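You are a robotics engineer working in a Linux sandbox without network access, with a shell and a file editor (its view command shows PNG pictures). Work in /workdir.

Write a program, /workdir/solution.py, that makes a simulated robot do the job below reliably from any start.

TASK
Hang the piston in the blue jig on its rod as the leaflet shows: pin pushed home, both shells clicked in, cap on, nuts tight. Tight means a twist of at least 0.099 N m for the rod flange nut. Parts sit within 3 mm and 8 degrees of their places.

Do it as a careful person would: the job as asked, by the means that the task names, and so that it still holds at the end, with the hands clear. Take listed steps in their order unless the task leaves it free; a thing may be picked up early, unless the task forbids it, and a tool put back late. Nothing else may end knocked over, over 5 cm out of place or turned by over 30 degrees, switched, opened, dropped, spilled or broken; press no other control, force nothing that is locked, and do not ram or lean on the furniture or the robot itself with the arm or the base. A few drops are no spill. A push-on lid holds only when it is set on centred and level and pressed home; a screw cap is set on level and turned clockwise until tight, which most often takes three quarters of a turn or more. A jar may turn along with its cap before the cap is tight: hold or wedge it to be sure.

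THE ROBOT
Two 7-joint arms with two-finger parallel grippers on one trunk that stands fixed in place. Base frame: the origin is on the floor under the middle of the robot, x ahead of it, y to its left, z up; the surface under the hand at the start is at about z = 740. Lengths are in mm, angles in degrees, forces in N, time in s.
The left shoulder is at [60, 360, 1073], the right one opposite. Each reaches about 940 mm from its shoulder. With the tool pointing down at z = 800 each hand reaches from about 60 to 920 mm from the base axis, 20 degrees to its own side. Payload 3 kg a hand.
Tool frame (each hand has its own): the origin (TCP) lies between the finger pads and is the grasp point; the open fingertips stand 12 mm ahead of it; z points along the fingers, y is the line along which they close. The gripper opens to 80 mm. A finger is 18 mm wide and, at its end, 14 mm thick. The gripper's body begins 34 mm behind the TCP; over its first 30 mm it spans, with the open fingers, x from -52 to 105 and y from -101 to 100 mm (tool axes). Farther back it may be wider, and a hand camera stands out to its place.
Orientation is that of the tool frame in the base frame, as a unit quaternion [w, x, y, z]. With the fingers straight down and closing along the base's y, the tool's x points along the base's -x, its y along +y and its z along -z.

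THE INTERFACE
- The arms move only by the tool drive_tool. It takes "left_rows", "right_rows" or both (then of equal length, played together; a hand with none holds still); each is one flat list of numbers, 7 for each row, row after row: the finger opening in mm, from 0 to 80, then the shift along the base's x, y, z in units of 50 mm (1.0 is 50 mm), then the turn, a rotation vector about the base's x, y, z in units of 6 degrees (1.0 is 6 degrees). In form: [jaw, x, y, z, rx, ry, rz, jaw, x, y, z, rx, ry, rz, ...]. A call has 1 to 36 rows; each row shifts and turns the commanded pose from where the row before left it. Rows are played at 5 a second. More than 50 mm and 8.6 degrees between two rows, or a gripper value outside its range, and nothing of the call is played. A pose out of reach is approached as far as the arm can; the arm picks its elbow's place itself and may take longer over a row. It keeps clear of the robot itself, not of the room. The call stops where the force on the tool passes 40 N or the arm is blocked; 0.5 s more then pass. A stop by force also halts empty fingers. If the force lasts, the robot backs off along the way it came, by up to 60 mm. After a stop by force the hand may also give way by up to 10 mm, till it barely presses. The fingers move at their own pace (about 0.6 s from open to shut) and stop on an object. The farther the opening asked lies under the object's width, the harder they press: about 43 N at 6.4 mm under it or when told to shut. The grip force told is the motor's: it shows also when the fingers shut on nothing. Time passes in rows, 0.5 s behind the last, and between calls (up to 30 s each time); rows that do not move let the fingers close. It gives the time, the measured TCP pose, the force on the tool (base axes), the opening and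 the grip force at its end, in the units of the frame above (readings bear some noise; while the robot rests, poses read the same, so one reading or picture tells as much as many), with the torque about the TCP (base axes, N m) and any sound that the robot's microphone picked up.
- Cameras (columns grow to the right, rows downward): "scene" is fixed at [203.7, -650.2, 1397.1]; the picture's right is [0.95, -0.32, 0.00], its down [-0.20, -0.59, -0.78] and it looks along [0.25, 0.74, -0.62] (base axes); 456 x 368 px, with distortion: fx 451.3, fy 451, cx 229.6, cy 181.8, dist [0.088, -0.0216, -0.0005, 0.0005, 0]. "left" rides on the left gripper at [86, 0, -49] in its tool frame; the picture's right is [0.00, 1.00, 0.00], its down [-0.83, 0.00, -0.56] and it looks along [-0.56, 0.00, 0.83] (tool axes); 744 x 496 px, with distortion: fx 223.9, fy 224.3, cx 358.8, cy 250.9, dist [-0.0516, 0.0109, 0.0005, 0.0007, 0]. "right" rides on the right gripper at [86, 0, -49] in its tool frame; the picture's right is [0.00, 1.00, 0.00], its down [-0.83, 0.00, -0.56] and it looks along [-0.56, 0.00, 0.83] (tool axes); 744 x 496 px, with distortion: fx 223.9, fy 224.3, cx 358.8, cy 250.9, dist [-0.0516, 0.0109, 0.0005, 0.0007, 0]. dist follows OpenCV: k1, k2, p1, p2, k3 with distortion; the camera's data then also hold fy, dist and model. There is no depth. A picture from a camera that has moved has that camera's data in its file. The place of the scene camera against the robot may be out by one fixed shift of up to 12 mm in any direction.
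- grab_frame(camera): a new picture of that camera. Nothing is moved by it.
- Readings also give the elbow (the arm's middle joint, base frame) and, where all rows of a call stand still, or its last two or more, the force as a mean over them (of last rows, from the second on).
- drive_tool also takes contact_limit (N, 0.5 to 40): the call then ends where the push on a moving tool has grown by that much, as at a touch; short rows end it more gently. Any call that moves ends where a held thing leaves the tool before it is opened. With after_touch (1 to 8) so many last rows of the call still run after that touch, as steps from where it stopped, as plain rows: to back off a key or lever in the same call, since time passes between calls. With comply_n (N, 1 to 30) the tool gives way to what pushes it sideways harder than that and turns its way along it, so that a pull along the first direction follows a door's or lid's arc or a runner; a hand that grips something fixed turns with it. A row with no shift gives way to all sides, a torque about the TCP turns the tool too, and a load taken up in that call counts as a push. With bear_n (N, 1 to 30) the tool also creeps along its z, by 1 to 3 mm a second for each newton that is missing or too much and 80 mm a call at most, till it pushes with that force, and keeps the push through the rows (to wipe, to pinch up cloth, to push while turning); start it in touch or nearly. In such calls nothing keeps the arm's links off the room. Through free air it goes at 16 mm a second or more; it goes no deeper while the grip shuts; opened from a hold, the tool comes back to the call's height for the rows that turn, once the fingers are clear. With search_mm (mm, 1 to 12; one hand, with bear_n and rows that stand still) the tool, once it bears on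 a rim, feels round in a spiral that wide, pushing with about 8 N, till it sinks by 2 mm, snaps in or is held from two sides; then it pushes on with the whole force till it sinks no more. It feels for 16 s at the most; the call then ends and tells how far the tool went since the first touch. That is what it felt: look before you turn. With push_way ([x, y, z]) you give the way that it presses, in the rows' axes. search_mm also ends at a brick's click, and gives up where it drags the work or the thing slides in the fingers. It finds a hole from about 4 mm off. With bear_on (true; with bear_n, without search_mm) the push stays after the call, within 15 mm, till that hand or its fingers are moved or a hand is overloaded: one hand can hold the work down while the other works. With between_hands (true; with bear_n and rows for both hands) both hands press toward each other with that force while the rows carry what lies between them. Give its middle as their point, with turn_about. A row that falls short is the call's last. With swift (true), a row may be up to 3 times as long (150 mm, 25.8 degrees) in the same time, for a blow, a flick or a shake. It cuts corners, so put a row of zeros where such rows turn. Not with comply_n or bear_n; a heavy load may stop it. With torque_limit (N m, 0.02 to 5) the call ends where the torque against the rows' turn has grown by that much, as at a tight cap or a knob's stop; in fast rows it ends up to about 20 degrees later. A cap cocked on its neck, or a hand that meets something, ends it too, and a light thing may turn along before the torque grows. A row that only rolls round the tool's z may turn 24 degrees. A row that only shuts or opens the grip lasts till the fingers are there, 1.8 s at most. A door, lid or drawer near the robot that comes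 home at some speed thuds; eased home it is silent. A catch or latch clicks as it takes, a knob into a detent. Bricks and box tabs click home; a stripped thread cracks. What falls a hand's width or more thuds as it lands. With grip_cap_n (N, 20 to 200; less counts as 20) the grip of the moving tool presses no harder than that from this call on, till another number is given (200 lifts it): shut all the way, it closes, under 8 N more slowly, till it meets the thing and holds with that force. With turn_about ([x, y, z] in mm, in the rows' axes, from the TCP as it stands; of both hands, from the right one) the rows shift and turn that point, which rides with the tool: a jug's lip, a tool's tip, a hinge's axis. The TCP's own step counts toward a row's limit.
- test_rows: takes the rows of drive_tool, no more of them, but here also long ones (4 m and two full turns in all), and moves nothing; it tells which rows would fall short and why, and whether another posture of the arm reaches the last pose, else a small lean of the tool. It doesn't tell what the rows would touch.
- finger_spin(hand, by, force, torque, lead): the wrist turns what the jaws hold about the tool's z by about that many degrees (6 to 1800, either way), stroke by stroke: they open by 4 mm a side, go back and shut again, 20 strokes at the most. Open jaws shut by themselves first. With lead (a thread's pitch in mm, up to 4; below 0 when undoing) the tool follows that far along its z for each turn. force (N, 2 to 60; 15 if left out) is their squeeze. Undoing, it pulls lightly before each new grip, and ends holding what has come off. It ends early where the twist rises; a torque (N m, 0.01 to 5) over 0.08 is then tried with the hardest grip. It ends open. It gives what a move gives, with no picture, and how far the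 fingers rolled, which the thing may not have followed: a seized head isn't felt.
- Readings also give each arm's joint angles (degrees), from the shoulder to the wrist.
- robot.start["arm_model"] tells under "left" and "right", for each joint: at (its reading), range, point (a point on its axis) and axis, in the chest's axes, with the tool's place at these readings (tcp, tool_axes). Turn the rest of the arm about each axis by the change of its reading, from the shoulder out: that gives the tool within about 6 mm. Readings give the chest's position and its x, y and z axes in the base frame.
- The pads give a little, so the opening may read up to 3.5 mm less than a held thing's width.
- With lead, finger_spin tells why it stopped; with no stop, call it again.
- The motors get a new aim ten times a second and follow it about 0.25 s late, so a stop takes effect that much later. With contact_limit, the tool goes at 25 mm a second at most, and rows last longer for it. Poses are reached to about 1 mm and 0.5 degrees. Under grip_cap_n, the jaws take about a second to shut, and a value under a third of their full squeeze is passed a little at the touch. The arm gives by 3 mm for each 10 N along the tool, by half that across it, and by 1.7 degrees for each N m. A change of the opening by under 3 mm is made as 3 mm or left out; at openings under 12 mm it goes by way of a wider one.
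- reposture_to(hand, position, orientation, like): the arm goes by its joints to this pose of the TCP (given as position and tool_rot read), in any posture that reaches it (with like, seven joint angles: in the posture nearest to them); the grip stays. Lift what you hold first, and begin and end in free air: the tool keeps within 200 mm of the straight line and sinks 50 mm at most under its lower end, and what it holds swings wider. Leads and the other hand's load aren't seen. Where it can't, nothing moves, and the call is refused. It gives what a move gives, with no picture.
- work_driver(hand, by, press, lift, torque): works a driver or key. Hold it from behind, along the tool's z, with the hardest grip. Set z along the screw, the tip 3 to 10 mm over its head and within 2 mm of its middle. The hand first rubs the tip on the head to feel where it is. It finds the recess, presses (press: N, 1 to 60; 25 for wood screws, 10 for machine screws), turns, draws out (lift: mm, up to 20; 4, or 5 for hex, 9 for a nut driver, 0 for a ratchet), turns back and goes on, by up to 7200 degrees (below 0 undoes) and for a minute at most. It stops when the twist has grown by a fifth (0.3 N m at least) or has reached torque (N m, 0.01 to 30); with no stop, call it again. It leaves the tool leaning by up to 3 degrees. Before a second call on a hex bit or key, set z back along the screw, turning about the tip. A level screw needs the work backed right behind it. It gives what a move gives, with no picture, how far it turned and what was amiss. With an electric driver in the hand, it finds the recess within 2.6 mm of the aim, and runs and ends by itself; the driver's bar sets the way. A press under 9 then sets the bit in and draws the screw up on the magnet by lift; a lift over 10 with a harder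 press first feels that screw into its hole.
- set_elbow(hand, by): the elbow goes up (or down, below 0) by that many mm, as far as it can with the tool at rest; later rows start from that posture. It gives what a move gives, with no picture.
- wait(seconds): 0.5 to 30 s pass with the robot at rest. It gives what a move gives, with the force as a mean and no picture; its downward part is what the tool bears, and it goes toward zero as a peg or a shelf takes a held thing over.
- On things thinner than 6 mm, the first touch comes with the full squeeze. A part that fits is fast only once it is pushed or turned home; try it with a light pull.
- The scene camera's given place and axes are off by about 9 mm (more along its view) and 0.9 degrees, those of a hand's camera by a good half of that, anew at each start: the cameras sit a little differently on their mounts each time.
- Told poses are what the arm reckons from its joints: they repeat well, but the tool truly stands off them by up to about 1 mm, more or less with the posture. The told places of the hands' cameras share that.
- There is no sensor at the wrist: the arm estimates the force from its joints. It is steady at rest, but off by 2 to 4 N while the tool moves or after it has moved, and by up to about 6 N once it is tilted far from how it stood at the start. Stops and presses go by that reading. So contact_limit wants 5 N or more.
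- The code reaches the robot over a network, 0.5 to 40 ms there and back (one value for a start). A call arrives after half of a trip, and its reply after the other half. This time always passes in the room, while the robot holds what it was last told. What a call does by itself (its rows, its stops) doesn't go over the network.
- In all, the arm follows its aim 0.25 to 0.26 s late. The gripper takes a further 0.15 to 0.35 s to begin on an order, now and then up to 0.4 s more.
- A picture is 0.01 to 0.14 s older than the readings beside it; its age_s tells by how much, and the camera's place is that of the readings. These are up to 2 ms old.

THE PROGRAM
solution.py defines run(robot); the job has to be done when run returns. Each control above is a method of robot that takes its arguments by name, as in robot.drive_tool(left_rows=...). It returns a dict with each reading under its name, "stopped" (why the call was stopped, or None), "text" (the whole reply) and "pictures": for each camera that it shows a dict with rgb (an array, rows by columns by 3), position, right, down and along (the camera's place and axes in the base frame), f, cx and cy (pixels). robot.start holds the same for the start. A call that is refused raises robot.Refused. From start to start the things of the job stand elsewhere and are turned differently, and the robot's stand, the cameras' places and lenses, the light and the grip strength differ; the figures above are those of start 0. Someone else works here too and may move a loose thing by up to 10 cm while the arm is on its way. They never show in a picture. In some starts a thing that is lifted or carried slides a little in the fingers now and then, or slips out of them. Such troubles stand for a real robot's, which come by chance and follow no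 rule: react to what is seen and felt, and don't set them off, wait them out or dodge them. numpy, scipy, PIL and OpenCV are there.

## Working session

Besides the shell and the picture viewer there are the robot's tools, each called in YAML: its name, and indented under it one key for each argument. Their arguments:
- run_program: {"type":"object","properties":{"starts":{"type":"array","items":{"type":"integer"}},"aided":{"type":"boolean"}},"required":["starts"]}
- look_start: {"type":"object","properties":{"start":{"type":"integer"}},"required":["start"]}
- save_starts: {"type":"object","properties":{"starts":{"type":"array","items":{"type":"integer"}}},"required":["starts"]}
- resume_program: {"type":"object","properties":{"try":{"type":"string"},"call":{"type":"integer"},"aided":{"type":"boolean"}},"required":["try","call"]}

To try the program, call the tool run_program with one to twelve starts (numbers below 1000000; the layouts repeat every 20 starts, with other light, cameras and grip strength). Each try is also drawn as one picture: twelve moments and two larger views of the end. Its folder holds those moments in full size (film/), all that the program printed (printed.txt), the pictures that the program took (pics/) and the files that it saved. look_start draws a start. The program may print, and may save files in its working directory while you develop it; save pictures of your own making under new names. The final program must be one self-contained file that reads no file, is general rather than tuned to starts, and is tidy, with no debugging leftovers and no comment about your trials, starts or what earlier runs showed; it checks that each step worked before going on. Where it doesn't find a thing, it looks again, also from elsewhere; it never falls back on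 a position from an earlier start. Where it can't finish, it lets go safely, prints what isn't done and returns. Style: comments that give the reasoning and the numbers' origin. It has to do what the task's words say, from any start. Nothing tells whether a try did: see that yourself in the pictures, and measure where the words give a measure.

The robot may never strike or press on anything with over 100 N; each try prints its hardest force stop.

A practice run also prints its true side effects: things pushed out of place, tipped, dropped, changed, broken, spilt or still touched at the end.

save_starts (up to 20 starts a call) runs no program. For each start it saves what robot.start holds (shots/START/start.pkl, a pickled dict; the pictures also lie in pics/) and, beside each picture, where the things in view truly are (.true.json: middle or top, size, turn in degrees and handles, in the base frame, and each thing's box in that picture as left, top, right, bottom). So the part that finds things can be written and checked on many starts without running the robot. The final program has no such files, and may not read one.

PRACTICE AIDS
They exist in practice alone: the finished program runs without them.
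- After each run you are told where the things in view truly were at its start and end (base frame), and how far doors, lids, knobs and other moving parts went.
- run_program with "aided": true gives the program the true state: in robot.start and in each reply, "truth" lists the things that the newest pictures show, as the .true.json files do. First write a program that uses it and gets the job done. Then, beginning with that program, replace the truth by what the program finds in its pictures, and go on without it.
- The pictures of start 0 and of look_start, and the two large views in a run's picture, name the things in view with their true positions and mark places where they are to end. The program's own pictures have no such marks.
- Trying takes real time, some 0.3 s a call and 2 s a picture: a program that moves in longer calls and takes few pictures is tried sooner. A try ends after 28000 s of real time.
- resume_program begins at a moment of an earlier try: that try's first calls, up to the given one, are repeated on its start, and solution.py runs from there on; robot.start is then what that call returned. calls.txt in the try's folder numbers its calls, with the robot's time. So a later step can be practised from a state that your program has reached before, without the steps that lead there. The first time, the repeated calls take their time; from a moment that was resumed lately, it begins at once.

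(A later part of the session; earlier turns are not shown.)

```bash
cd /workdir && for s in 54 56 60; do echo == $s; cat runs/038_start$s/printed.txt | cut -c1-150; done; grep -n "locate\|PRINT\|PICK\|===\|refit" runs/038_start60/log.txt | sed -n 8,75p | cut -c1-175
```

```text
== 54
Setback: the silver shell is no longer where it was seen
Setback: the silver shell is no longer where it was seen
Setback: the silver shell was not found
Setback: the silver shell was not found
Setback: the left arm was stopped (stopped in row 3 (left hand): the force on the tool passed its limit at 40 N (th)
Setback: the silver shell is no longer where it was seen
Setback: the silver shell was not found
Setback: there is no room to take the silver shell
Setback: there is no room to take the silver shell
Not done: click the silver shell into the cap; put the cap on; tighten the first nut; turn the piston square again; tighten the second nut; turn the p
calls 849 views 180 time 1427 cpu 545
== 56
Setback: the fingers missed the silver shell
Done: pin home, both shells clicked in, cap on, both nuts tight.
calls 631 views 105 time 1215 cpu 201
== 60
Setback: the rod slipped out of the fingers
Setback: the rod would not go in
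Setback: the pin is no longer where it was seen
Setback: the cap slipped out of the fingers
Setback: the fingers missed the cap
Setback: the fingers missed the cap
Setback: the fingers missed the cap
Done: pin home, both shells clicked in, cap on, both nuts tight.
calls 852 views 133 time 1547 cpu 251
49: locate second nut half (260, 360): [325.8, -141.2, 746.0] up [0.0, -0.0, 1.0] score 0.44  TRUE-est [0.2, 0.2, 0.0] tilt 0 yaw -169.0 (cpu 13s)
50:=== make_room
72:  locate cap half (25, 25): [592.9, 78.3, 754.0] up [-0.0, -0.0, -1.0] score 0.60  TRUE-est [0.1, -0.3, -0.0] tilt 0 yaw -42.0 
81:  locate cap half (25, 25): [592.9, 78.4, 754.0] up [-0.0, -0.0, -1.0] score 0.62  TRUE-est [0.1, -0.4, -0.0] tilt 0 yaw -42.0 
98: locate cap half (150, 150): [601.6, 80.6, 754.0] up [-0.0, -0.0, -1.0] score 0.56  TRUE-est [0.4, -0.6, -0.0] tilt 0 yaw -43.0 (cpu 3s)
111:  locate cap half (25, 25): [602.1, 80.2, 754.0] up [-0.0, -0.0, -1.0] score 0.49  TRUE-est [-0.1, -0.2, -0.0] tilt 0 yaw -43.0 
120:  locate cap half (25, 25): [602.1, 80.3, 754.0] up [-0.0, -0.0, -1.0] score 0.53  TRUE-est [-0.1, -0.3, -0.0] tilt 0 yaw -43.0 
135: locate cap half (150, 150): [607.4, 87.8, 754.0] up [-0.0, -0.0, -1.0] score 0.51  TRUE-est [0.6, -0.8, -0.0] tilt 0 yaw -44.0 (cpu 3s)
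151:  locate cap half (25, 25): [607.7, 87.1, 754.0] up [-0.0, -0.0, -1.0] score 0.45  TRUE-est [0.3, -0.1, -0.0] tilt 0 yaw -44.0 (cpu 2s)
163:  locate cap half (25, 25): [607.3, 87.7, 754.0] up [-0.0, -0.0, -1.0] score 0.42  TRUE-est [0.7, -0.7, -0.0] tilt 0 yaw -44.0 
183: locate cap half (150, 150): [586.4, 89.1, 754.0] up [-0.0, 0.0, -1.0] score 0.60  TRUE-est [-0.4, -0.1, -0.0] tilt 0 yaw -39.0 (cpu 2s)
194:  locate pin half (25, 25): [613.8, -112.7, 757.0] up [-0.0, 0.0, 1.0] score 0.56  TRUE-est [0.2, -0.3, 0.0] tilt 90 yaw -96.0 
195: PICK pin left grip 3 open 42 cost 22.2 [585.0, -109.6, 765.0] tilt 20 yaw 174
207:  refit pin held score 0.66 moved [0.8, 0.0, 0.5] [-0.0, -0.1, -0.0] at [490.9, -229.9, 793.3] TRUE-est [0.1, -0.1, -0.3] tilt 89 yaw -90.0
213:=== fit_rod
225:  locate rod half (25, 25): [405.4, 173.8, 751.0] up [-1.0, 0.0, 0.0] score 0.68  TRUE-est [0.6, 0.2, 0.0] tilt 90 yaw -149.0 (cpu 2s)
226: PICK rod left grip 2 open 41 cost 11.9 [401.4, 172.0, 755.8] tilt 18 yaw -156
233:PRINT Setback: the rod slipped out of the fingers
234:=== fit_rod
248: locate rod half (150, 150): [404.9, 177.7, 751.0] up [-1.0, 0.0, -0.0] score 0.76  TRUE-est [0.1, 0.3, -0.0] tilt 90 yaw -147.0 (cpu 3s)
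266:  locate rod half (25, 25): [403.7, 178.4, 751.0] up [-1.0, -0.0, 0.0] score 0.66  TRUE-est [1.3, -0.4, 0.0] tilt 90 yaw -147.0 (cpu 2s)
267: PICK rod right grip 2 open 41 cost 11.8 [399.7, 176.4, 755.8] tilt 18 yaw -154
285: refit rod held score 0.54 moved [0.9, -0.0, 0.1] [-0.1, 0.0, 0.2] at [499.8, 2.0, 893.1] TRUE-est [0.2, -1.0, 1.9] tilt 0 yaw 0.0
286: refit rod  score 0.62 moved [-0.9, 0.3, -0.0] [-0.0, -0.0, -0.1] at [499.5, 0.4, 808.5] TRUE-est [0.5, 0.6, 86.5] tilt 0 yaw 0.0
287: refit piston  score 0.63 moved [-0.1, 0.1, -0.0] [-0.0, -0.0, -0.1] at [499.4, 0.5, 779.0] TRUE-est [0.6, -0.5, 0.0] tilt 0 yaw -180.0
319:PRINT Setback: the rod would not go in
331: refit rod held score 0.10 moved [0.6, 0.0, 0.2] [0.0, 0.3, 0.0] at [391.7, 211.1, 795.9] TRUE-est [1.3, -1.1, 0.1] tilt 94 yaw 175.0
337:=== fit_rod
344:  locate rod half (25, 25): [392.0, 211.6, 751.0] up [-1.0, -0.0, 0.0] score 0.62  TRUE-est [1.0, -0.6, 0.0] tilt 90 yaw -174.0 (cpu 3s)
345: PICK rod right grip 2 open 41 cost 14.8 [387.6, 211.6, 755.8] tilt 18 yaw 180
363: refit rod held score 0.64 moved [0.6, -0.1, -0.1] [-0.1, -0.1, -0.4] at [498.8, 1.9, 892.4] TRUE-est [0.2, -0.9, 1.6] tilt 1 yaw 0.0
364: refit rod  score 0.64 moved [-0.7, 0.1, -0.0] [-0.0, 0.0, -0.0] at [499.7, 0.3, 808.5] TRUE-est [-0.7, 0.7, 85.5] tilt 1 yaw 0.0
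365: refit piston  score 0.65 moved [-0.1, 0.1, -0.0] [-0.0, -0.0, 0.1] at [499.6, 0.3, 779.0] TRUE-est [0.4, -0.3, 0.0] tilt 0 yaw 180.0
373: refit rod  score 0.59 moved [-1.0, 0.7, -0.1] [-0.1, -0.0, 0.2] at [498.6, 1.0, 851.4] TRUE-est [1.4, -0.0, -0.4] tilt 0 yaw 0.0
374:=== fit_pin
396:  locate pin half (25, 25): NONE TRUE-est [-76.4, -11.1, 0.1] tilt 90 yaw 110.0 (cpu 2s)
397:  locate pin half (130, 130): NONE TRUE-est [-76.4, -11.1, 0.1] tilt 90 yaw 110.0 (cpu 3s)
398:PRINT Setback: the pin is no longer where it was seen
399:=== fit_pin
422: locate pin half (150, 150): [416.0, -245.5, 748.9] up [-0.0, -0.0, 1.0] score 0.53  TRUE-est [-2.0, 4.5, 0.1] tilt 90 yaw 110.0 (cpu 2s)
432:  locate pin half (25, 25): [415.5, -240.6, 748.9] up [-0.0, -0.0, 1.0] score 0.54  TRUE-est [-1.5, -0.4, 0.1] tilt 90 yaw 110.0 
433: PICK pin right grip 2 open 42 cost 13.3 [388.2, -250.4, 756.9] tilt 20 yaw 20
454: refit pin held score 0.46 moved [0.3, -0.0, -0.2] [0.0, 0.2, 0.0] at [428.9, -0.1, 783.6] TRUE-est [-0.9, 0.1, -0.6] tilt 90 yaw 91.0
455: refit rod  score 0.60 moved [-0.4, -0.6, 0.2] [0.0, 0.0, -0.0] at [500.0, -0.5, 808.7] TRUE-est [0.0, 1.5, 42.3] tilt 0 yaw 0.0
456: refit piston  score 0.49 moved [-0.0, -0.1, 0.0] [-0.0, 0.0, -0.1] at [500.0, -0.5, 779.2] TRUE-est [0.0, 0.5, -0.2] tilt 0 yaw -180.0
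476: refit rod  score 0.65 moved [-0.3, -0.8, 0.1] [0.0, -0.0, -0.1] at [500.1, -0.7, 808.6] TRUE-est [-0.1, 0.7, 42.4] tilt 0 yaw 1.0
477: refit piston  score 0.52 moved [-0.0, 0.1, 0.0] [-0.0, -0.0, 1.3] at [500.1, -0.6, 779.1] TRUE-est [-0.1, 0.6, -0.1] tilt 0 yaw -180.0
481:=== fit_copper
493:  locate copper shell half (25, 25): [569.1, -300.7, 749.0] up [-1.0, -0.0, 0.0] score 0.80  TRUE-est [0.9, 0.7, -0.0] tilt 90 yaw 143.0 
494: PICK copper shell right grip 8 open 58 cost 33.4 [573.9, -307.7, 759.0] tilt 0 yaw -56
507:  refit copper shell held score 0.70 moved [-0.2, -0.0, 0.1] [0.0, -0.0, 0.0] at [470.4, -268.7, 795.0] TRUE-est [0.6, -1.3, -0.0] tilt 90 yaw -154.0
520:  locate copper shell half (25, 25): [471.1, -269.0, 749.0] up [-1.0, -0.0, 0.0] score 0.73  TRUE-est [0.9, -1.0, 0.0] tilt 90 yaw -2.0 
521: PICK copper shell right grip 6 open 58 cost 24.6 [461.2, -265.4, 762.0] tilt 48 yaw 160
534:  refit copper shell held score 0.67 moved [0.5, 0.0, 0.6] [0.0, -0.4, -0.0] at [450.9, -268.3, 797.9] TRUE-est [0.1, -1.7, -0.9] tilt 16 yaw -20.0
547:  locate copper shell half (25, 25): [455.2, -268.7, 751.0] up [0.0, 0.19, 0.98] score 0.66  TRUE-est [-0.2, -1.3, 0.0] tilt 11 yaw -20.0 
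548: PICK copper shell right grip 0 open 31 cost 12.8 [463.4, -245.9, 764.2] tilt 11 yaw 70
564: refit copper shell held score 0.40 moved [-0.1, -0.0, 0.1] [0.0, -0.7, -0.0] at [498.9, 1.9, 943.9] TRUE-est [-0.9, -0.9, -2.9] tilt 7 yaw 0.0
565: refit rod  score 0.53 moved [1.9, 0.1, -0.0] [0.0, -0.0, 0.6] at [500.6, 1.2, 851.4] TRUE-est [0.4, -1.2, -0.4] tilt 0 yaw 1.0
581: refit rod  score 0.60 moved [0.6, -0.9, -0.0] [-0.0, -0.1, -0.4] at [501.2, 0.3, 851.4] TRUE-est [-0.2, -0.3, -0.4] tilt 0 yaw 1.0
589:=== fit_silver
606:  locate cap half (25, 25): [585.9, 88.8, 754.0] up [-0.0, -0.0, -1.0] score 0.61  TRUE-est [0.1, 0.2, -0.0] tilt 0 yaw -39.0 
607: PICK cap left grip 1 open 36 cost 12.8 [566.9, 65.6, 761.0] tilt 0 yaw -129
619:  refit cap held score 0.71 moved [-0.2, -0.0, 0.1] [0.0, -0.2, 0.0] at [489.8, 189.2, 798.8] TRUE-est [0.2, 0.8, 0.2] tilt 0 yaw 0.0
637:  locate silver shell half (25, 25): [341.8, 45.1, 749.0] up [-1.0, -0.0, -0.0] score 0.69  TRUE-est [0.2, -1.1, -0.0] tilt 90 yaw 119.0 
638: PICK silver shell left grip 15 open 58 cost 24.4 [343.7, 35.7, 761.0] tilt 25 yaw 102
650:  refit silver shell held score 0.58 moved [-0.6, 0.0, 0.1] [0.1, 0.0, -0.0] at [330.7, 30.5, 797.3] TRUE-est [0.3, -0.5, 0.7] tilt 16 yaw -120.0
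663:  locate silver shell half (25, 25): [328.3, 27.2, 751.0] up [0.0, 0.2, 0.98] score 0.56  TRUE-est [-1.3, 0.8, -0.0] tilt 11 yaw -120.0 
678:  locate silver shell half (25, 25): [326.4, 28.5, 751.0] up [0.0, 0.2, 0.98] score 0.58  TRUE-est [0.6, -0.5, -0.0] tilt 11 yaw -120.0 
```

```bash
cd /workdir && sed -n '284,335p' runs/038_start60/log.txt | cut -c1-200 | sed 's/J \[[^]]*\]//' ; echo; sed -n '81,135p' runs/038_start60/log.txt | cut -c1-180 | sed 's/J \[[^]]*\]//' | grep -v "view\|repos"
```

```text
 slid? 0.54 [0.7, -0.0, 0.3] 0.0
 refit rod held score 0.54 moved [0.9, -0.0, 0.1] [-0.1, 0.0, 0.2] at [499.8, 2.0, 893.1] TRUE-est [0.2, -1.0, 1.9] tilt 0 yaw 0.0
 refit rod  score 0.62 moved [-0.9, 0.3, -0.0] [-0.0, -0.0, -0.1] at [499.5, 0.4, 808.5] TRUE-est [0.5, 0.6, 86.5] tilt 0 yaw 0.0
 refit piston  score 0.63 moved [-0.1, 0.1, -0.0] [-0.0, -0.0, -0.1] at [499.4, 0.5, 779.0] TRUE-est [0.6, -0.5, 0.0] tilt 0 yaw -180.0
 #231 t348 r drive [495.7, 0.7, 885.9] w 22.7 F [1.5, 2.5, -4.6]     
 #232 t349 r drive{'contact_limit': 8.0} [494.6, 0.4, 876.5] w 22.7 F [1.3, 0.4, -1.0]     
 #233 t352 r drive{'contact_limit': 6} [494.8, 0.1, 871.2] w 22.7 F [1.0, 1.2, -2.2]   stopped in row 13 (right hand): the force on the t  
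 #234 t353 r drive{'contact_limit': 8.0} [495.3, 0.3, 876.7] w 22.7 F [3.1, 3.2, -2.7]     
 #235 t356 r drive{'contact_limit': 6} [495.8, 0.5, 871.2] w 22.7 F [1.7, 4.1, -0.4]   stopped in row 13 (right hand): the force on the t  
 #236 t357 r drive{'contact_limit': 8.0} [494.3, 0.3, 876.8] w 22.7 F [0.2, 2.5, -4.6]     
 #237 t360 r drive{'contact_limit': 6} [494.9, 0.3, 871.4] w 22.5 F [0.7, 1.9, -3.2]   stopped in row 13 (right hand): the force on the t  
 #238 t361 r drive{'contact_limit': 8.0} [496.3, 0.1, 876.9] w 22.5 F [0.8, 2.6, -3.8]     
 #239 t364 r drive{'contact_limit': 6} [496.4, 0.3, 871.2] w 22.5 F [1.6, 1.3, -3.0]   stopped in row 12 (right hand): the force on the t  
 #240 t364 r drive{'contact_limit': 8.0} [494.2, 0.5, 876.6] w 22.5 F [1.5, 1.6, -4.2]     
 #241 t367 r drive{'contact_limit': 6} [493.8, 0.8, 871.3] w 22.5 F [0.9, 2.1, -2.2]   stopped in row 11 (right hand): the force on the t  
 #242 t368 r drive{'contact_limit': 8.0} [496.8, 0.6, 876.7] w 22.5 F [2.4, 1.2, -3.5]     
 #243 t371 r drive{'contact_limit': 6} [496.5, 0.6, 871.0] w 22.5 F [1.4, 1.4, -2.2]   stopped in row 13 (right hand): the force on the t  
 #244 t372 r drive{'contact_limit': 8.0} [493.0, 0.7, 876.8] w 22.5 F [2.1, 2.4, -2.8]     
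 #245 t375 r drive{'contact_limit': 6} [493.4, 0.4, 870.9] w 22.5 F [2.0, 2.2, -2.5]   stopped in row 13 (right hand): the force on the t  
 #246 t376 r drive{'contact_limit': 8.0} [497.2, 0.8, 877.2] w 22.5 F [1.3, 1.9, -2.7]     
 #247 t379 r drive{'contact_limit': 6} [497.1, 0.5, 870.7] w 22.5 F [2.6, 1.3, -2.7]   stopped in row 13 (right hand): the force on the t  
 #248 t380 r drive{'contact_limit': 8.0} [492.1, 0.6, 877.5] w 22.5 F [1.7, 2.2, -1.2]     
 #249 t383 r drive{'contact_limit': 6} [492.5, 0.7, 871.1] w 22.5 F [2.5, 1.2, -3.0]   stopped in row 14 (right hand): the force on the t  
 #250 t384 r drive{'contact_limit': 8.0} [498.3, -0.2, 877.2] w 22.5 F [1.1, 2.1, -2.3]     
 #251 t388 r drive{'contact_limit': 6} [497.9, 0.0, 870.7] w 22.5 F [1.5, 2.8, -1.6]   stopped in row 14 (right hand): the force on the t  
 #252 t389 r drive{'contact_limit': 8.0} [491.7, 0.7, 877.1] w 22.5 F [2.2, 2.2, -5.1]     
 #253 t392 r drive{'contact_limit': 6} [492.2, 0.4, 870.8] w 22.5 F [3.2, 1.1, -4.7]   stopped in row 13 (right hand): the force on the t  
 #254 t393 r drive{'contact_limit': 8.0} [498.8, -0.6, 877.4] w 22.5 F [0.7, 2.8, -5.0]     
 #255 t396 r drive{'contact_limit': 6} [498.5, 0.1, 870.7] w 22.5 F [2.2, 2.4, -3.7]   stopped in row 13 (right hand): the force on the t  
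 #256 t397 r drive{'contact_limit': 8.0} [491.1, 0.4, 877.3] w 22.5 F [-0.6, 2.9, -2.6]     
 #257 t400 r drive{'contact_limit': 6} [491.3, 0.6, 871.0] w 22.5 F [1.7, 1.8, -2.8]   stopped in row 13 (right hand): the force on the t  
 #258 t401 r drive{'contact_limit': 8.0} [498.9, 0.0, 877.0] w 22.5 F [-0.5, 2.0, -3.5]     
 #259 t404 r drive{'contact_limit': 6} [499.0, 0.6, 870.7] w 22.5 F [0.2, 2.5, -2.2]   stopped in row 13 (right hand): the force on the t  
 #260 t406 r drive{'contact_limit': 8.0} [490.7, 0.4, 876.4] w 22.5 F [1.4, 1.9, -3.5]     
 #261 t409 r drive{'contact_limit': 6} [490.6, 0.5, 870.9] w 22.5 F [1.1, 1.8, -4.3]   stopped in row 13 (right hand): the force on the t  
PRINT Setback: the rod would not go in
#262 t409 r drive [494.8, -0.4, 886.1] w 22.5 F [1.5, 2.9, -3.3]     
PUT DOWN rod
 drop cost 15.5 at [322.4, 210.1, 751.0] tool tilt 18 yaw -180 up [-1.0, 0.0, 0.0] 
 #263 t412 r drive [495.4, -0.1, 1000.6] w 22.5 F [0.8, 3.3, -4.1]     
 #264 t414 r repos [467.3, 52.8, 1001.1] w 22.5 F [2.2, 1.9, -2.9]     
 #265 t415 r repos [439.6, 105.4, 1000.1] w 22.5 F [2.2, 1.6, -2.8]     
 #266 t417 r repos [412.1, 157.4, 1000.6] w 22.5 F [-1.5, 1.9, -2.9]     
 #267 t418 r repos [384.7, 209.7, 1000.4] w 22.5 F [-0.2, -1.9, -2.4]     
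 #268 t420 r drive [385.0, 209.8, 800.3] w 22.5 F [-2.0, -0.2, -2.8]     
 view 53
 slid? 0.32 [-0.4, -0.1, 2.2] -2.0
 refit rod held score 0.10 moved [0.6, 0.0, 0.2] [0.0, 0.3, 0.0] at [391.7, 211.1, 795.9] TRUE-est [1.3, -1.1, 0.1] tilt 94 yaw 175.0
 #270 t423 r drive [385.2, 210.3, 782.9] w 22.5 F [-0.5, -1.5, -2.3]     
 #271 t425 r drive{'contact_limit': 8.0} [384.7, 209.8, 759.9] w 22.5 F [-1.9, 1.4, -3.3]     
 #272 t427 r drive{'contact_limit': 8.0} [385.1, 210.3, 755.3] w 22.5 F [-2.4, -0.3, -4.0]   stopped in row 8 (right hand): the force on the to  
 #273 t428 r drive [385.1, 210.4, 755.3] w 30.7 F [-2.6, -0.4, -1.1]     

  locate cap half (25, 25): [592.9, 78.4, 754.0] up [-0.0, -0.0, -1.0] score 0.62  TRUE-est [0.1, -0.4, -0.0] tilt 0 yaw -42.0 
  #65 t109 l drive{'contact_limit': 8.0} [566.4, 116.1, 785.7] w 79.9 F [2.5, -0.3, 0.1]     
  #66 t111 l drive{'contact_limit': 8.0} [567.0, 115.8, 782.1] w 79.9 F [1.3, 0.2, -0.1]   stopped in row 8 (left hand): the force on the too  
  #67 t116 l drive{'bear_n': 5} [525.9, 216.8, 754.4] w 79.9 F [1.4, -0.6, 2.7]     
  #68 t117 l drive [524.4, 217.3, 797.1] w 79.9 F [0.6, 0.1, -0.2]     
  #69 t118 l drive [524.3, 217.4, 827.4] w 79.9 F [1.2, 1.1, 0.4]     
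 LOOK_AROUND
  #70 t118 l drive [578.5, 180.4, 858.2] w 79.9 F [-1.3, -0.1, 0.0]     
  #75 t122 l drive [557.8, 206.7, 906.7] w 79.9 F [0.8, -1.7, -1.2]     
  #78 t127 l drive [558.1, 153.5, 857.2] w 79.9 F [1.2, 1.2, 1.5]     
 locate cap half (150, 150): [601.6, 80.6, 754.0] up [-0.0, -0.0, -1.0] score 0.56  TRUE-est [0.4, -0.6, -0.0] tilt 0 yaw -43.0 (cpu 3s)
 APPROACH cap to_go [20.  10.  10.  20.5]
  LOOK_AROUND
   #80 t131 l drive [557.6, 153.9, 906.8] w 79.9 F [0.5, 1.6, 0.0]     
   #82 t134 l drive [590.7, 80.3, 864.3] w 79.9 F [0.5, -0.1, 0.4]     
   #84 t136 l drive [595.4, 72.4, 864.5] w 79.9 F [-0.3, 0.9, 1.3]     
   #86 t137 l drive [595.5, 72.6, 889.2] w 79.9 F [-0.1, 0.7, -1.0]     
  locate cap half (25, 25): [602.1, 80.2, 754.0] up [-0.0, -0.0, -1.0] score 0.49  TRUE-est [-0.1, -0.2, -0.0] tilt 0 yaw -43.0 
 DRAG cap
  #91 t148 l drive [602.7, 113.4, 835.6] w 79.9 F [0.3, 1.0, 1.2]     
  #93 t149 l drive [644.5, 88.9, 895.2] w 79.9 F [0.5, -0.5, 0.9]     
  #95 t150 l drive [588.9, 110.4, 825.7] w 79.9 F [-0.4, -0.1, 0.5]     
  locate cap half (25, 25): [602.1, 80.3, 754.0] up [-0.0, -0.0, -1.0] score 0.53  TRUE-est [-0.1, -0.3, -0.0] tilt 0 yaw -43.0 
  #97 t155 l drive{'contact_limit': 8.0} [574.0, 110.6, 785.9] w 79.9 F [0.2, 1.3, 0.8]     
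  #98 t157 l drive{'contact_limit': 8.0} [574.7, 110.1, 782.1] w 79.9 F [-0.4, 1.3, 0.7]   stopped in row 9 (left hand): the force on the too  
  #99 t162 l drive{'bear_n': 5} [535.0, 210.6, 754.3] w 79.5 F [1.8, -3.2, 3.7]     
  #100 t163 l drive [532.9, 212.0, 796.0] w 79.9 F [-1.1, 0.3, -1.0]     
  #101 t164 l drive [532.3, 212.1, 826.8] w 79.9 F [-0.1, 0.0, -0.1]     
 LOOK_AROUND
  #102 t165 l drive [587.8, 180.9, 857.3] w 79.9 F [-0.4, -0.7, -0.3]     
 locate cap half (150, 150): [607.4, 87.8, 754.0] up [-0.0, -0.0, -1.0] score 0.51  TRUE-est [0.6, -0.8, -0.0] tilt 0 yaw -44.0 (cpu 3s)
```

```bash
cd /workdir && grep -n "locate cap\|PRINT\|PICK cap\|===\|refit\|DRAG" runs/038_start60/log.txt | awk -F: '$1>700' | head -40 | cut -c1-175
```

```text
710: refit cap  score 0.65 moved [-1.3, 0.8, -0.0] [-0.0, 0.0, -0.1] at [489.7, 192.3, 753.9] TRUE-est [1.3, -1.3, 0.1] tilt 0 yaw 0.0
719:=== fit_cap
738:  locate cap half (25, 25): [491.6, 193.6, 754.0] up [-0.0, -0.0, -1.0] score 0.65  TRUE-est [-0.6, -0.6, -0.0] tilt 0 yaw 0.0 
739: PICK cap left grip 31 open 36 cost 19.8 [491.7, 226.5, 758.7] tilt 48 yaw 90
749:PRINT Setback: the cap slipped out of the fingers
750:=== fit_cap
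767: locate cap half (150, 150): [514.7, 149.3, 751.0] up [-1.0, -0.0, -0.0] score 0.60  TRUE-est [0.3, -0.3, -0.0] tilt 90 yaw -60.0 (cpu 2s)
785:  locate cap half (25, 25): [514.0, 150.3, 751.0] up [-1.0, 0.0, -0.0] score 0.62  TRUE-est [1.0, -1.3, -0.0] tilt 90 yaw -60.0 (cpu 2s)
786: PICK cap right grip 64 open 47 cost 25.6 [478.0, 143.1, 756.7] tilt 45 yaw 176
791:PRINT Setback: the fingers missed the cap
793:=== fit_cap
817:  locate cap half (25, 25): [514.4, 149.7, 751.0] up [-1.0, 0.0, -0.0] score 0.64  TRUE-est [0.6, -0.7, -0.0] tilt 90 yaw -70.0 (cpu 2s)
824:  locate cap half (25, 25): [514.4, 150.0, 751.0] up [-1.0, 0.0, -0.0] score 0.63  TRUE-est [0.6, -1.0, -0.0] tilt 90 yaw -70.0 
825: PICK cap left grip 64 open 47 cost 26.4 [478.5, 143.0, 756.7] tilt 45 yaw 176
830:PRINT Setback: the fingers missed the cap
833:=== fit_cap
842:  locate cap half (25, 25): [515.0, 148.7, 751.0] up [-1.0, 0.0, 0.0] score 0.59  TRUE-est [1.0, -0.7, -0.0] tilt 90 yaw -70.0 
843: PICK cap left grip 50 open 47 cost 27.5 [545.4, 154.7, 759.0] tilt 0 yaw -154
848:PRINT Setback: the fingers missed the cap
850:=== fit_cap
869:  locate cap half (25, 25): [514.1, 149.8, 751.0] up [-1.0, 0.0, -0.0] score 0.58  TRUE-est [0.9, -0.8, -0.0] tilt 90 yaw -69.0 
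870: PICK cap right grip 64 open 75 cost 27.3 [479.0, 156.7, 756.7] tilt 45 yaw 176
884:  refit cap held score 0.43 moved [0.9, -0.1, 0.9] [0.1, -0.1, -0.1] at [471.6, 210.5, 822.4] TRUE-est [-1.6, 1.5, -2.4] tilt 89 yaw -60.0
910:  locate cap half (25, 25): [472.8, 209.4, 778.5] up [-0.0, 1.0, -0.0] score 0.82  TRUE-est [-0.8, -0.4, 0.5] tilt 90 yaw -60.0 
911: PICK cap left grip 9 open 36 cost 10.0 [466.7, 205.9, 808.5] tilt 90 yaw 85
931: refit cap held score 0.74 moved [-0.2, 0.0, -0.7] [0.0, -0.5, 0.0] at [501.3, -0.4, 960.2] TRUE-est [-0.3, 0.4, -0.2] tilt 180 yaw 1.0
932: refit rod  score 0.61 moved [-0.2, -0.5, 0.0] [0.0, 0.1, 0.0] at [501.0, -0.2, 851.4] TRUE-est [0.0, 0.2, -0.4] tilt 0 yaw 1.0
939:=== fit_nut
966: refit first nut held score 0.52 moved [0.3, 0.0, 0.3] [0.0, -0.3, 0.0] at [501.0, -30.1, 951.0] TRUE-est [-0.0, 0.1, 0.0] tilt 0 yaw 149.0
967: refit rod  score 0.60 moved [-0.4, -0.1, 0.0] [0.1, 0.3, 0.2] at [500.3, -0.2, 851.4] TRUE-est [0.7, 0.2, -0.4] tilt 0 yaw 1.0
980:=== square_up
989: refit rod  score 0.20 moved [-0.1, 0.2, -0.0] [0.1, -0.1, -1.6] at [500.3, -0.0, 851.4] TRUE-est [0.7, 0.0, -0.4] tilt 0 yaw -8.0
990: refit rod  score 0.56 moved [0.2, -0.2, 0.0] [0.1, 0.1, -8.7] at [500.5, -0.4, 851.5] TRUE-est [0.5, 0.4, -0.5] tilt 0 yaw -8.0
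996:=== fit_nut
1023: refit first nut held score 0.47 moved [-0.1, 0.0, 0.1] [0.0, -0.4, -0.0] at [501.0, 28.5, 950.7] TRUE-est [-0.0, 0.5, 0.3] tilt 1 yaw -90.0
1024: refit rod  score 0.59 moved [-0.2, -0.0, -0.0] [0.0, 0.1, 0.6] at [500.2, -0.4, 851.5] TRUE-est [-0.2, 0.4, -0.5] tilt 0 yaw 1.0
1037:=== square_up
1047: refit rod  score 0.43 moved [-0.2, -0.0, -0.0] [-0.0, -0.0, -2.9] at [500.0, -0.4, 851.4] TRUE-est [-0.0, 0.4, -0.4] tilt 0 yaw -4.0
1048: refit rod  score 0.55 moved [-0.7, 0.1, -0.0] [-0.0, -0.0, -5.1] at [499.6, -0.3, 851.4] TRUE-est [0.4, 0.3, -0.4] tilt 0 yaw -4.0
1054:=== stand_back
```

```bash
cd /workdir && sed -n '785,792p;824,831p;842,849p;869,876p' runs/038_start60/log.txt | cut -c1-200 | sed 's/J \[[^]]*\]//' ; grep -n -B8 -A3 "missed" runs/038_start56/log.txt | cut -c1-190 | sed 's/J \[[^]]*\]//'; grep -n "^CAP\|^ROD\|^PISTON" -A7 src/b_models.py | head -70; python3 dev/snap.py 038_start60 050_refit_rod_held 2>&1 | tail -1; ls runs/038_start60/s05*
```

```text
  locate cap half (25, 25): [514.0, 150.3, 751.0] up [-1.0, 0.0, -0.0] score 0.62  TRUE-est [1.0, -1.3, -0.0] tilt 90 yaw -60.0 (cpu 2s)
 PICK cap right grip 64 open 47 cost 25.6 [478.0, 143.1, 756.7] tilt 45 yaw 176
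  #633 t948 r drive [446.3, 145.8, 788.9] w 46.6 F [2.7, 1.0, -0.8]     
  #634 t951 r drive{'contact_limit': 8.0} [477.6, 143.4, 756.6] w 46.6 F [1.7, 2.7, -1.3]     
  #635 t952 r drive [477.5, 143.4, 756.5] w 30.7 F [1.7, 2.8, -1.4]     
  #636 t953 r drive [477.5, 143.4, 756.5] w 46.8 F [1.8, 2.7, -1.4]     
PRINT Setback: the fingers missed the cap
#637 t954 r drive [445.7, 144.7, 787.5] w 46.8 F [2.1, 2.3, -0.8]     
  locate cap half (25, 25): [514.4, 150.0, 751.0] up [-1.0, 0.0, -0.0] score 0.63  TRUE-est [0.6, -1.0, -0.0] tilt 90 yaw -70.0 
 PICK cap left grip 64 open 47 cost 26.4 [478.5, 143.0, 756.7] tilt 45 yaw 176
  #666 t994 l drive [447.0, 145.4, 788.4] w 47.0 F [0.1, 0.3, -0.1]     
  #667 t997 l drive{'contact_limit': 8.0} [478.1, 143.2, 755.3] w 47.0 F [-0.6, 1.0, -0.1]     
  #668 t998 l drive [478.0, 143.3, 755.3] w 30.7 F [-0.8, 1.7, 1.1]     
  #669 t999 l drive [478.0, 143.3, 755.3] w 46.8 F [-0.5, 1.1, -0.2]     
PRINT Setback: the fingers missed the cap
#670 t1000 l drive [446.2, 145.4, 786.9] w 46.8 F [-0.6, 0.9, -1.1]     
  locate cap half (25, 25): [515.0, 148.7, 751.0] up [-1.0, 0.0, 0.0] score 0.59  TRUE-est [1.0, -0.7, -0.0] tilt 90 yaw -70.0 
 PICK cap left grip 50 open 47 cost 27.5 [545.4, 154.7, 759.0] tilt 0 yaw -154
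  #679 t1012 l drive [545.9, 155.2, 804.0] w 46.8 F [0.4, 1.1, 0.4]     
  #680 t1015 l drive{'contact_limit': 8.0} [545.6, 155.1, 759.5] w 46.8 F [-0.9, 0.8, 0.8]     
  #681 t1017 l drive [545.6, 155.1, 759.6] w 30.8 F [-0.8, 0.8, 0.8]     
  #682 t1018 l drive [545.6, 155.1, 759.6] w 46.8 F [-1.0, 0.8, 0.8]     
PRINT Setback: the fingers missed the cap
#683 t1019 l drive [545.3, 154.9, 805.2] w 46.8 F [-0.2, 0.2, -0.3]     
  locate cap half (25, 25): [514.1, 149.8, 751.0] up [-1.0, 0.0, -0.0] score 0.58  TRUE-est [0.9, -0.8, -0.0] tilt 90 yaw -69.0 
 PICK cap right grip 64 open 75 cost 27.3 [479.0, 156.7, 756.7] tilt 45 yaw 176
  #701 t1045 r drive [447.1, 158.7, 787.9] w 74.8 F [1.4, 2.5, 0.1]     
  #702 t1048 r drive{'contact_limit': 8.0} [478.0, 156.3, 755.5] w 74.8 F [0.9, 3.1, 0.5]     
  #703 t1049 r drive [477.8, 156.1, 755.4] w 28.1 F [0.9, 3.1, -0.3]     
  #704 t1050 r drive [478.3, 155.7, 800.1] w 28.1 F [1.1, 0.8, -3.3]     
  #705 t1051 r drive [478.6, 157.5, 801.9] w 28.1 F [0.7, 1.3, -3.9]     
 PUT DOWN cap
425-  #333 t506 l drive [359.1, -47.3, 791.9] w 68.2 F [0.5, 2.1, 0.3]     
426-  view 61
427-  locate silver shell half (25, 25): [356.6, -4.7, 749.0] up [-1.0, -0.0, -0.0] score 0.71  TRUE-est [-0.6, -0.3, -0.0] tilt 90 yaw 133.0 
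428- PICK silver shell left grip 6 open 68 cost 32.9 [361.1, -14.2, 762.0] tilt 48 yaw -95
429-  #335 t508 l drive [358.4, -47.2, 792.1] w 68.2 F [0.9, 2.6, 0.6]     
430-  #336 t511 l drive{'contact_limit': 8.0} [361.3, -13.7, 762.0] w 68.2 F [1.6, 3.7, -0.4]     
431-  #337 t513 l drive [361.3, -14.0, 762.4] w 0.9 F [1.7, 3.3, 1.2]     
432-  #338 t514 l drive [360.5, -13.5, 762.5] w 68.5 F [1.6, 3.0, 0.0]     
433:PRINT Setback: the fingers missed the silver shell
434-#339 t515 l drive [357.4, -46.6, 792.1] w 68.5 F [1.2, 3.1, -0.2]     
435-=== fit_silver
436- APPROACH silver shell to_go [24.6 14.1 27.6]
9:ROD_LENGTH = 112.0      # small end to big end, centre to centre
10-SADDLE = 22.5           # radius of the big end's bore, and of the shells' backs
11-LINING = 20.4           # a shell's inner radius
12-STUD_Y, STUD_LENGTH = 30.0, 38.5
13:CAP_HEIGHT, NUT_HEIGHT, PIN_LENGTH = 28.0, 12.0, 56.0
14-BOSS_FACE = 30.0        # from the piston's axis to the outer faces of its bosses
15-
16-
17-def jig_solid():
18-    """Origin on the bench under the piston's axis."""
19-    post = np.array([[39.7, 10], [49, 10], [49, 151.8], [43, 151.8], [39.7, 147.7]])
20-    bolts = [Prism(2, 10, 13, circle(5, (x, y), 8), drawn=False)
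IndexError: list index out of range
runs/038_start60/s050_loc_rod.pkl
runs/038_start60/s052_refit_piston.pkl
runs/038_start60/s052_refit_rod.pkl
runs/038_start60/s052_refit_rod_held.pkl
runs/038_start60/s053_refit_rod_held.pkl
runs/038_start60/s055_loc_rod.pkl
runs/038_start60/s057_refit_piston.pkl
runs/038_start60/s057_refit_rod.pkl
runs/038_start60/s057_refit_rod_held.pkl
runs/038_start60/s058_refit_rod.pkl
```

```bash
cd /workdir && sed -n 28,114p src/b_models.py; grep -h -A4 "PICK cap" runs/03[0-8]*/log.txt | awk '/PICK/{g=$5; next} /drive \[/{ if(g>=50 && n[g]++>=0){w=$0; sub(/.* w /,"",w); sub(/ .*/,"",w); if (w<33) print g, w}}' | sort -n | tr '\n' ';'
```

```text
    """Crown down; origin in the middle of the pin bore."""
    boss = np.vstack([arc(14.3, 0, 180, 11), [[-16, -15], [16, -15]]]), circle(9.2, n=20)
    skirt = np.vstack([arc(36, 44.3, 135.7, 9), arc(32.3, 135.7, 44.3, 9)])
    webs = [Prism(2, -15, 14, rect(x - 1.5, x + 1.5, y - 6, y + 6), drawn=False)
            for x in (-23.5, 23.5) for y in (-20, 20)]
    return Solid(Prism(0, 12, BOSS_FACE, *boss), Prism(0, -BOSS_FACE, -12, *boss),
                 Prism(2, -15, 23, skirt), Prism(2, -15, 23, -skirt),
                 Prism(2, -31, -14.5, circle(36, n=20), drawn=False), *webs, grain=7)


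def rod_solid():
    """Origin in the small end."""
    top = ROD_LENGTH
    fork = mirrored(np.vstack([arc(SADDLE, -90, 0, 7, (0, top)), [
        [38.5, top], [38.5, top - 20], [21.3, top - 26.7], [11.3, top - 42]]]))
    flange = np.array([[11.3, top - 42], [8.1, 11], [5.6, 12.3], [8.8, top - 42]])
    web = mirrored([[10, top - 42], [7, 11.5]])
    studs = [Prism(2, top, top + STUD_LENGTH - 1, circle(3.8, (0, y), 16))
             for y in (-STUD_Y, STUD_Y)]
    return Solid(Prism(0, -11, 11, fork), Prism(0, -10.7, 10.7, circle(13.5), circle(9.3)),
                 Prism(0, -7, 7, flange), Prism(0, -7, 7, flange * (-1, 1)),
                 Prism(0, -2, 2, web, drawn=False), *studs, grain=7)


def cap_solid():
    """Origin in the middle of its joint face."""
    side = mirrored(np.vstack([arc(SADDLE, 90, 0, 7), [[38.5, 0], [38.5, CAP_HEIGHT]]]))
    rims = [np.c_[circle(4.7, (0, y), 16), np.full(16, z)]
            for y in (-STUD_Y, STUD_Y) for z in (0, CAP_HEIGHT)]
    return Solid(Prism(0, -11, 11, side), grain=6,
                 lines=np.vstack([np.stack([rim, np.roll(rim, 1, 0)], 1) for rim in rims]))


def board_solid():
    """Origin on the bench under its middle; two V cradles at its -y end, pin rails at +y."""
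    wedge = np.array([[4, 8], [26, 8], [26, 22]])
    cradles = [Prism(0, x - 5, x + 5, wedge * (s, 1) + (-35, 0))
               for x in (-22, 22) for s in (-1, 1)]
    rails = [Prism(2, 8, 13, rect(-15, 15, y - 1.5, y + 1.5), drawn=False, floor=True)
             for y in (29, 51)]
    return Solid(Prism(2, 0.5, 8, rect(-40, 40, -75, 75), floor=True), *cradles, *rails, grain=7)


def leaflet_solid():
    """Origin on the bench under its foot. Its rim and the frame printed in it are matched."""
    rim = np.array([[151, -210, 265], [0, -210, 3], [0, 210, 3], [151, 210, 265]])
    printed = np.array([[139, -203, 244], [3.5, -203, 9], [3.5, 203, 9], [139, 203, 244]])
    stand = Prism(1, -209, 209, np.array([[1, 0], [190, 0], [160, 265], [153, 265]]), drawn=False)
    return Solid(stand, grain=20,
                 lines=np.vstack([np.stack([c[:-1], c[1:]], 1) for c in (rim, printed)]))


def shell_solid(side):
    """Origin on its axis, hollow side up (side 1) or down. Its ends stop 2 degrees short."""
    wall = np.vstack([arc(SADDLE - 0.1, -178, -2, 13), arc(LINING, -2, -178, 13)])
    return Solid(Prism(0, -9, 9, wall * side))


JIG, PISTON, ROD, CAP = jig_solid(), piston_solid(), rod_solid(), cap_solid()
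BOARD, LEAFLET, SHELL = board_solid(), leaflet_solid(), shell_solid(1)
PIN_ON_BOARD = shift(0, 40, 17)
TRAY = Solid(Prism(2, 0, 30, rect(-55, 55, -60, 60), rect(-52, 52, -57, 57)), grain=10)
# The next work place along the bench, seen from the jig: another leaflet and another jig.
NEIGHBOUR = Solid(Prism(2, 0, 270, rect(200, 420, -800, -405), drawn=False),
                  Prism(2, 0, 140, rect(-100, 200, -700, -530), drawn=False), grain=30)
PIN = Solid(Prism(0, -27.7, 27.7, circle(8.9), circle(5.3)), grain=7)
# A nut's origin is in the middle of its flange's face. Along y it measures 13 mm between the
# jaws and when it lies on its side, though that is where its hexagon shows two corners.
NUT = Solid(Prism(2, 1.5, NUT_HEIGHT, arc(7.4, 30, 330, 6), circle(3.7, n=16)),
            Prism(2, 0, 1.5, circle(7.7, n=16), circle(3.7, n=16)))
NUT.skin = Prism(2, 0, NUT_HEIGHT, circle(7.4, n=6)).skin(6)


def hand_solid(opening):
    """The fingers and the front of the gripper in the tool frame, as things that hide others."""
    finger = np.array([[-0.5, 10], [14.5, 10], [15, -7], [26.5, -22], [26.5, -34], [8.5, -34],
                       [8.5, -20], [14, -19], [7, -7], [-0.5, -7]]) + (opening / 2, 0)
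    return Solid(*[Prism(0, -9.5, 9.5, finger * (s, 1), drawn=False) for s in (-1, 1)],
                 Prism(2, -60, -33, rect(-25, 25, -104, 104), drawn=False))


def pad_solid(opening):
    """The sharp borders of the dark finger pads, in the tool frame."""
    far, toe = (-8.45, 7.9, -5.8), (7.5, 9.45, 10.15)
    lines = np.array([(far, (8.45, 8.05, -5.6)), (far, (-8.45, 0.5, -5.8)),
                      (toe, (8.45, 9.15, -5.6)), (toe, (7.5, 0.5, 10.15))]) + (0, opening / 2, 0)
    return Solid(lines=np.vstack([lines, lines * (1, -1, 1)]))
50 30.8;64 28.1;64 28.1;64 28.1;64 28.1;64 30.7;64 30.7;
```

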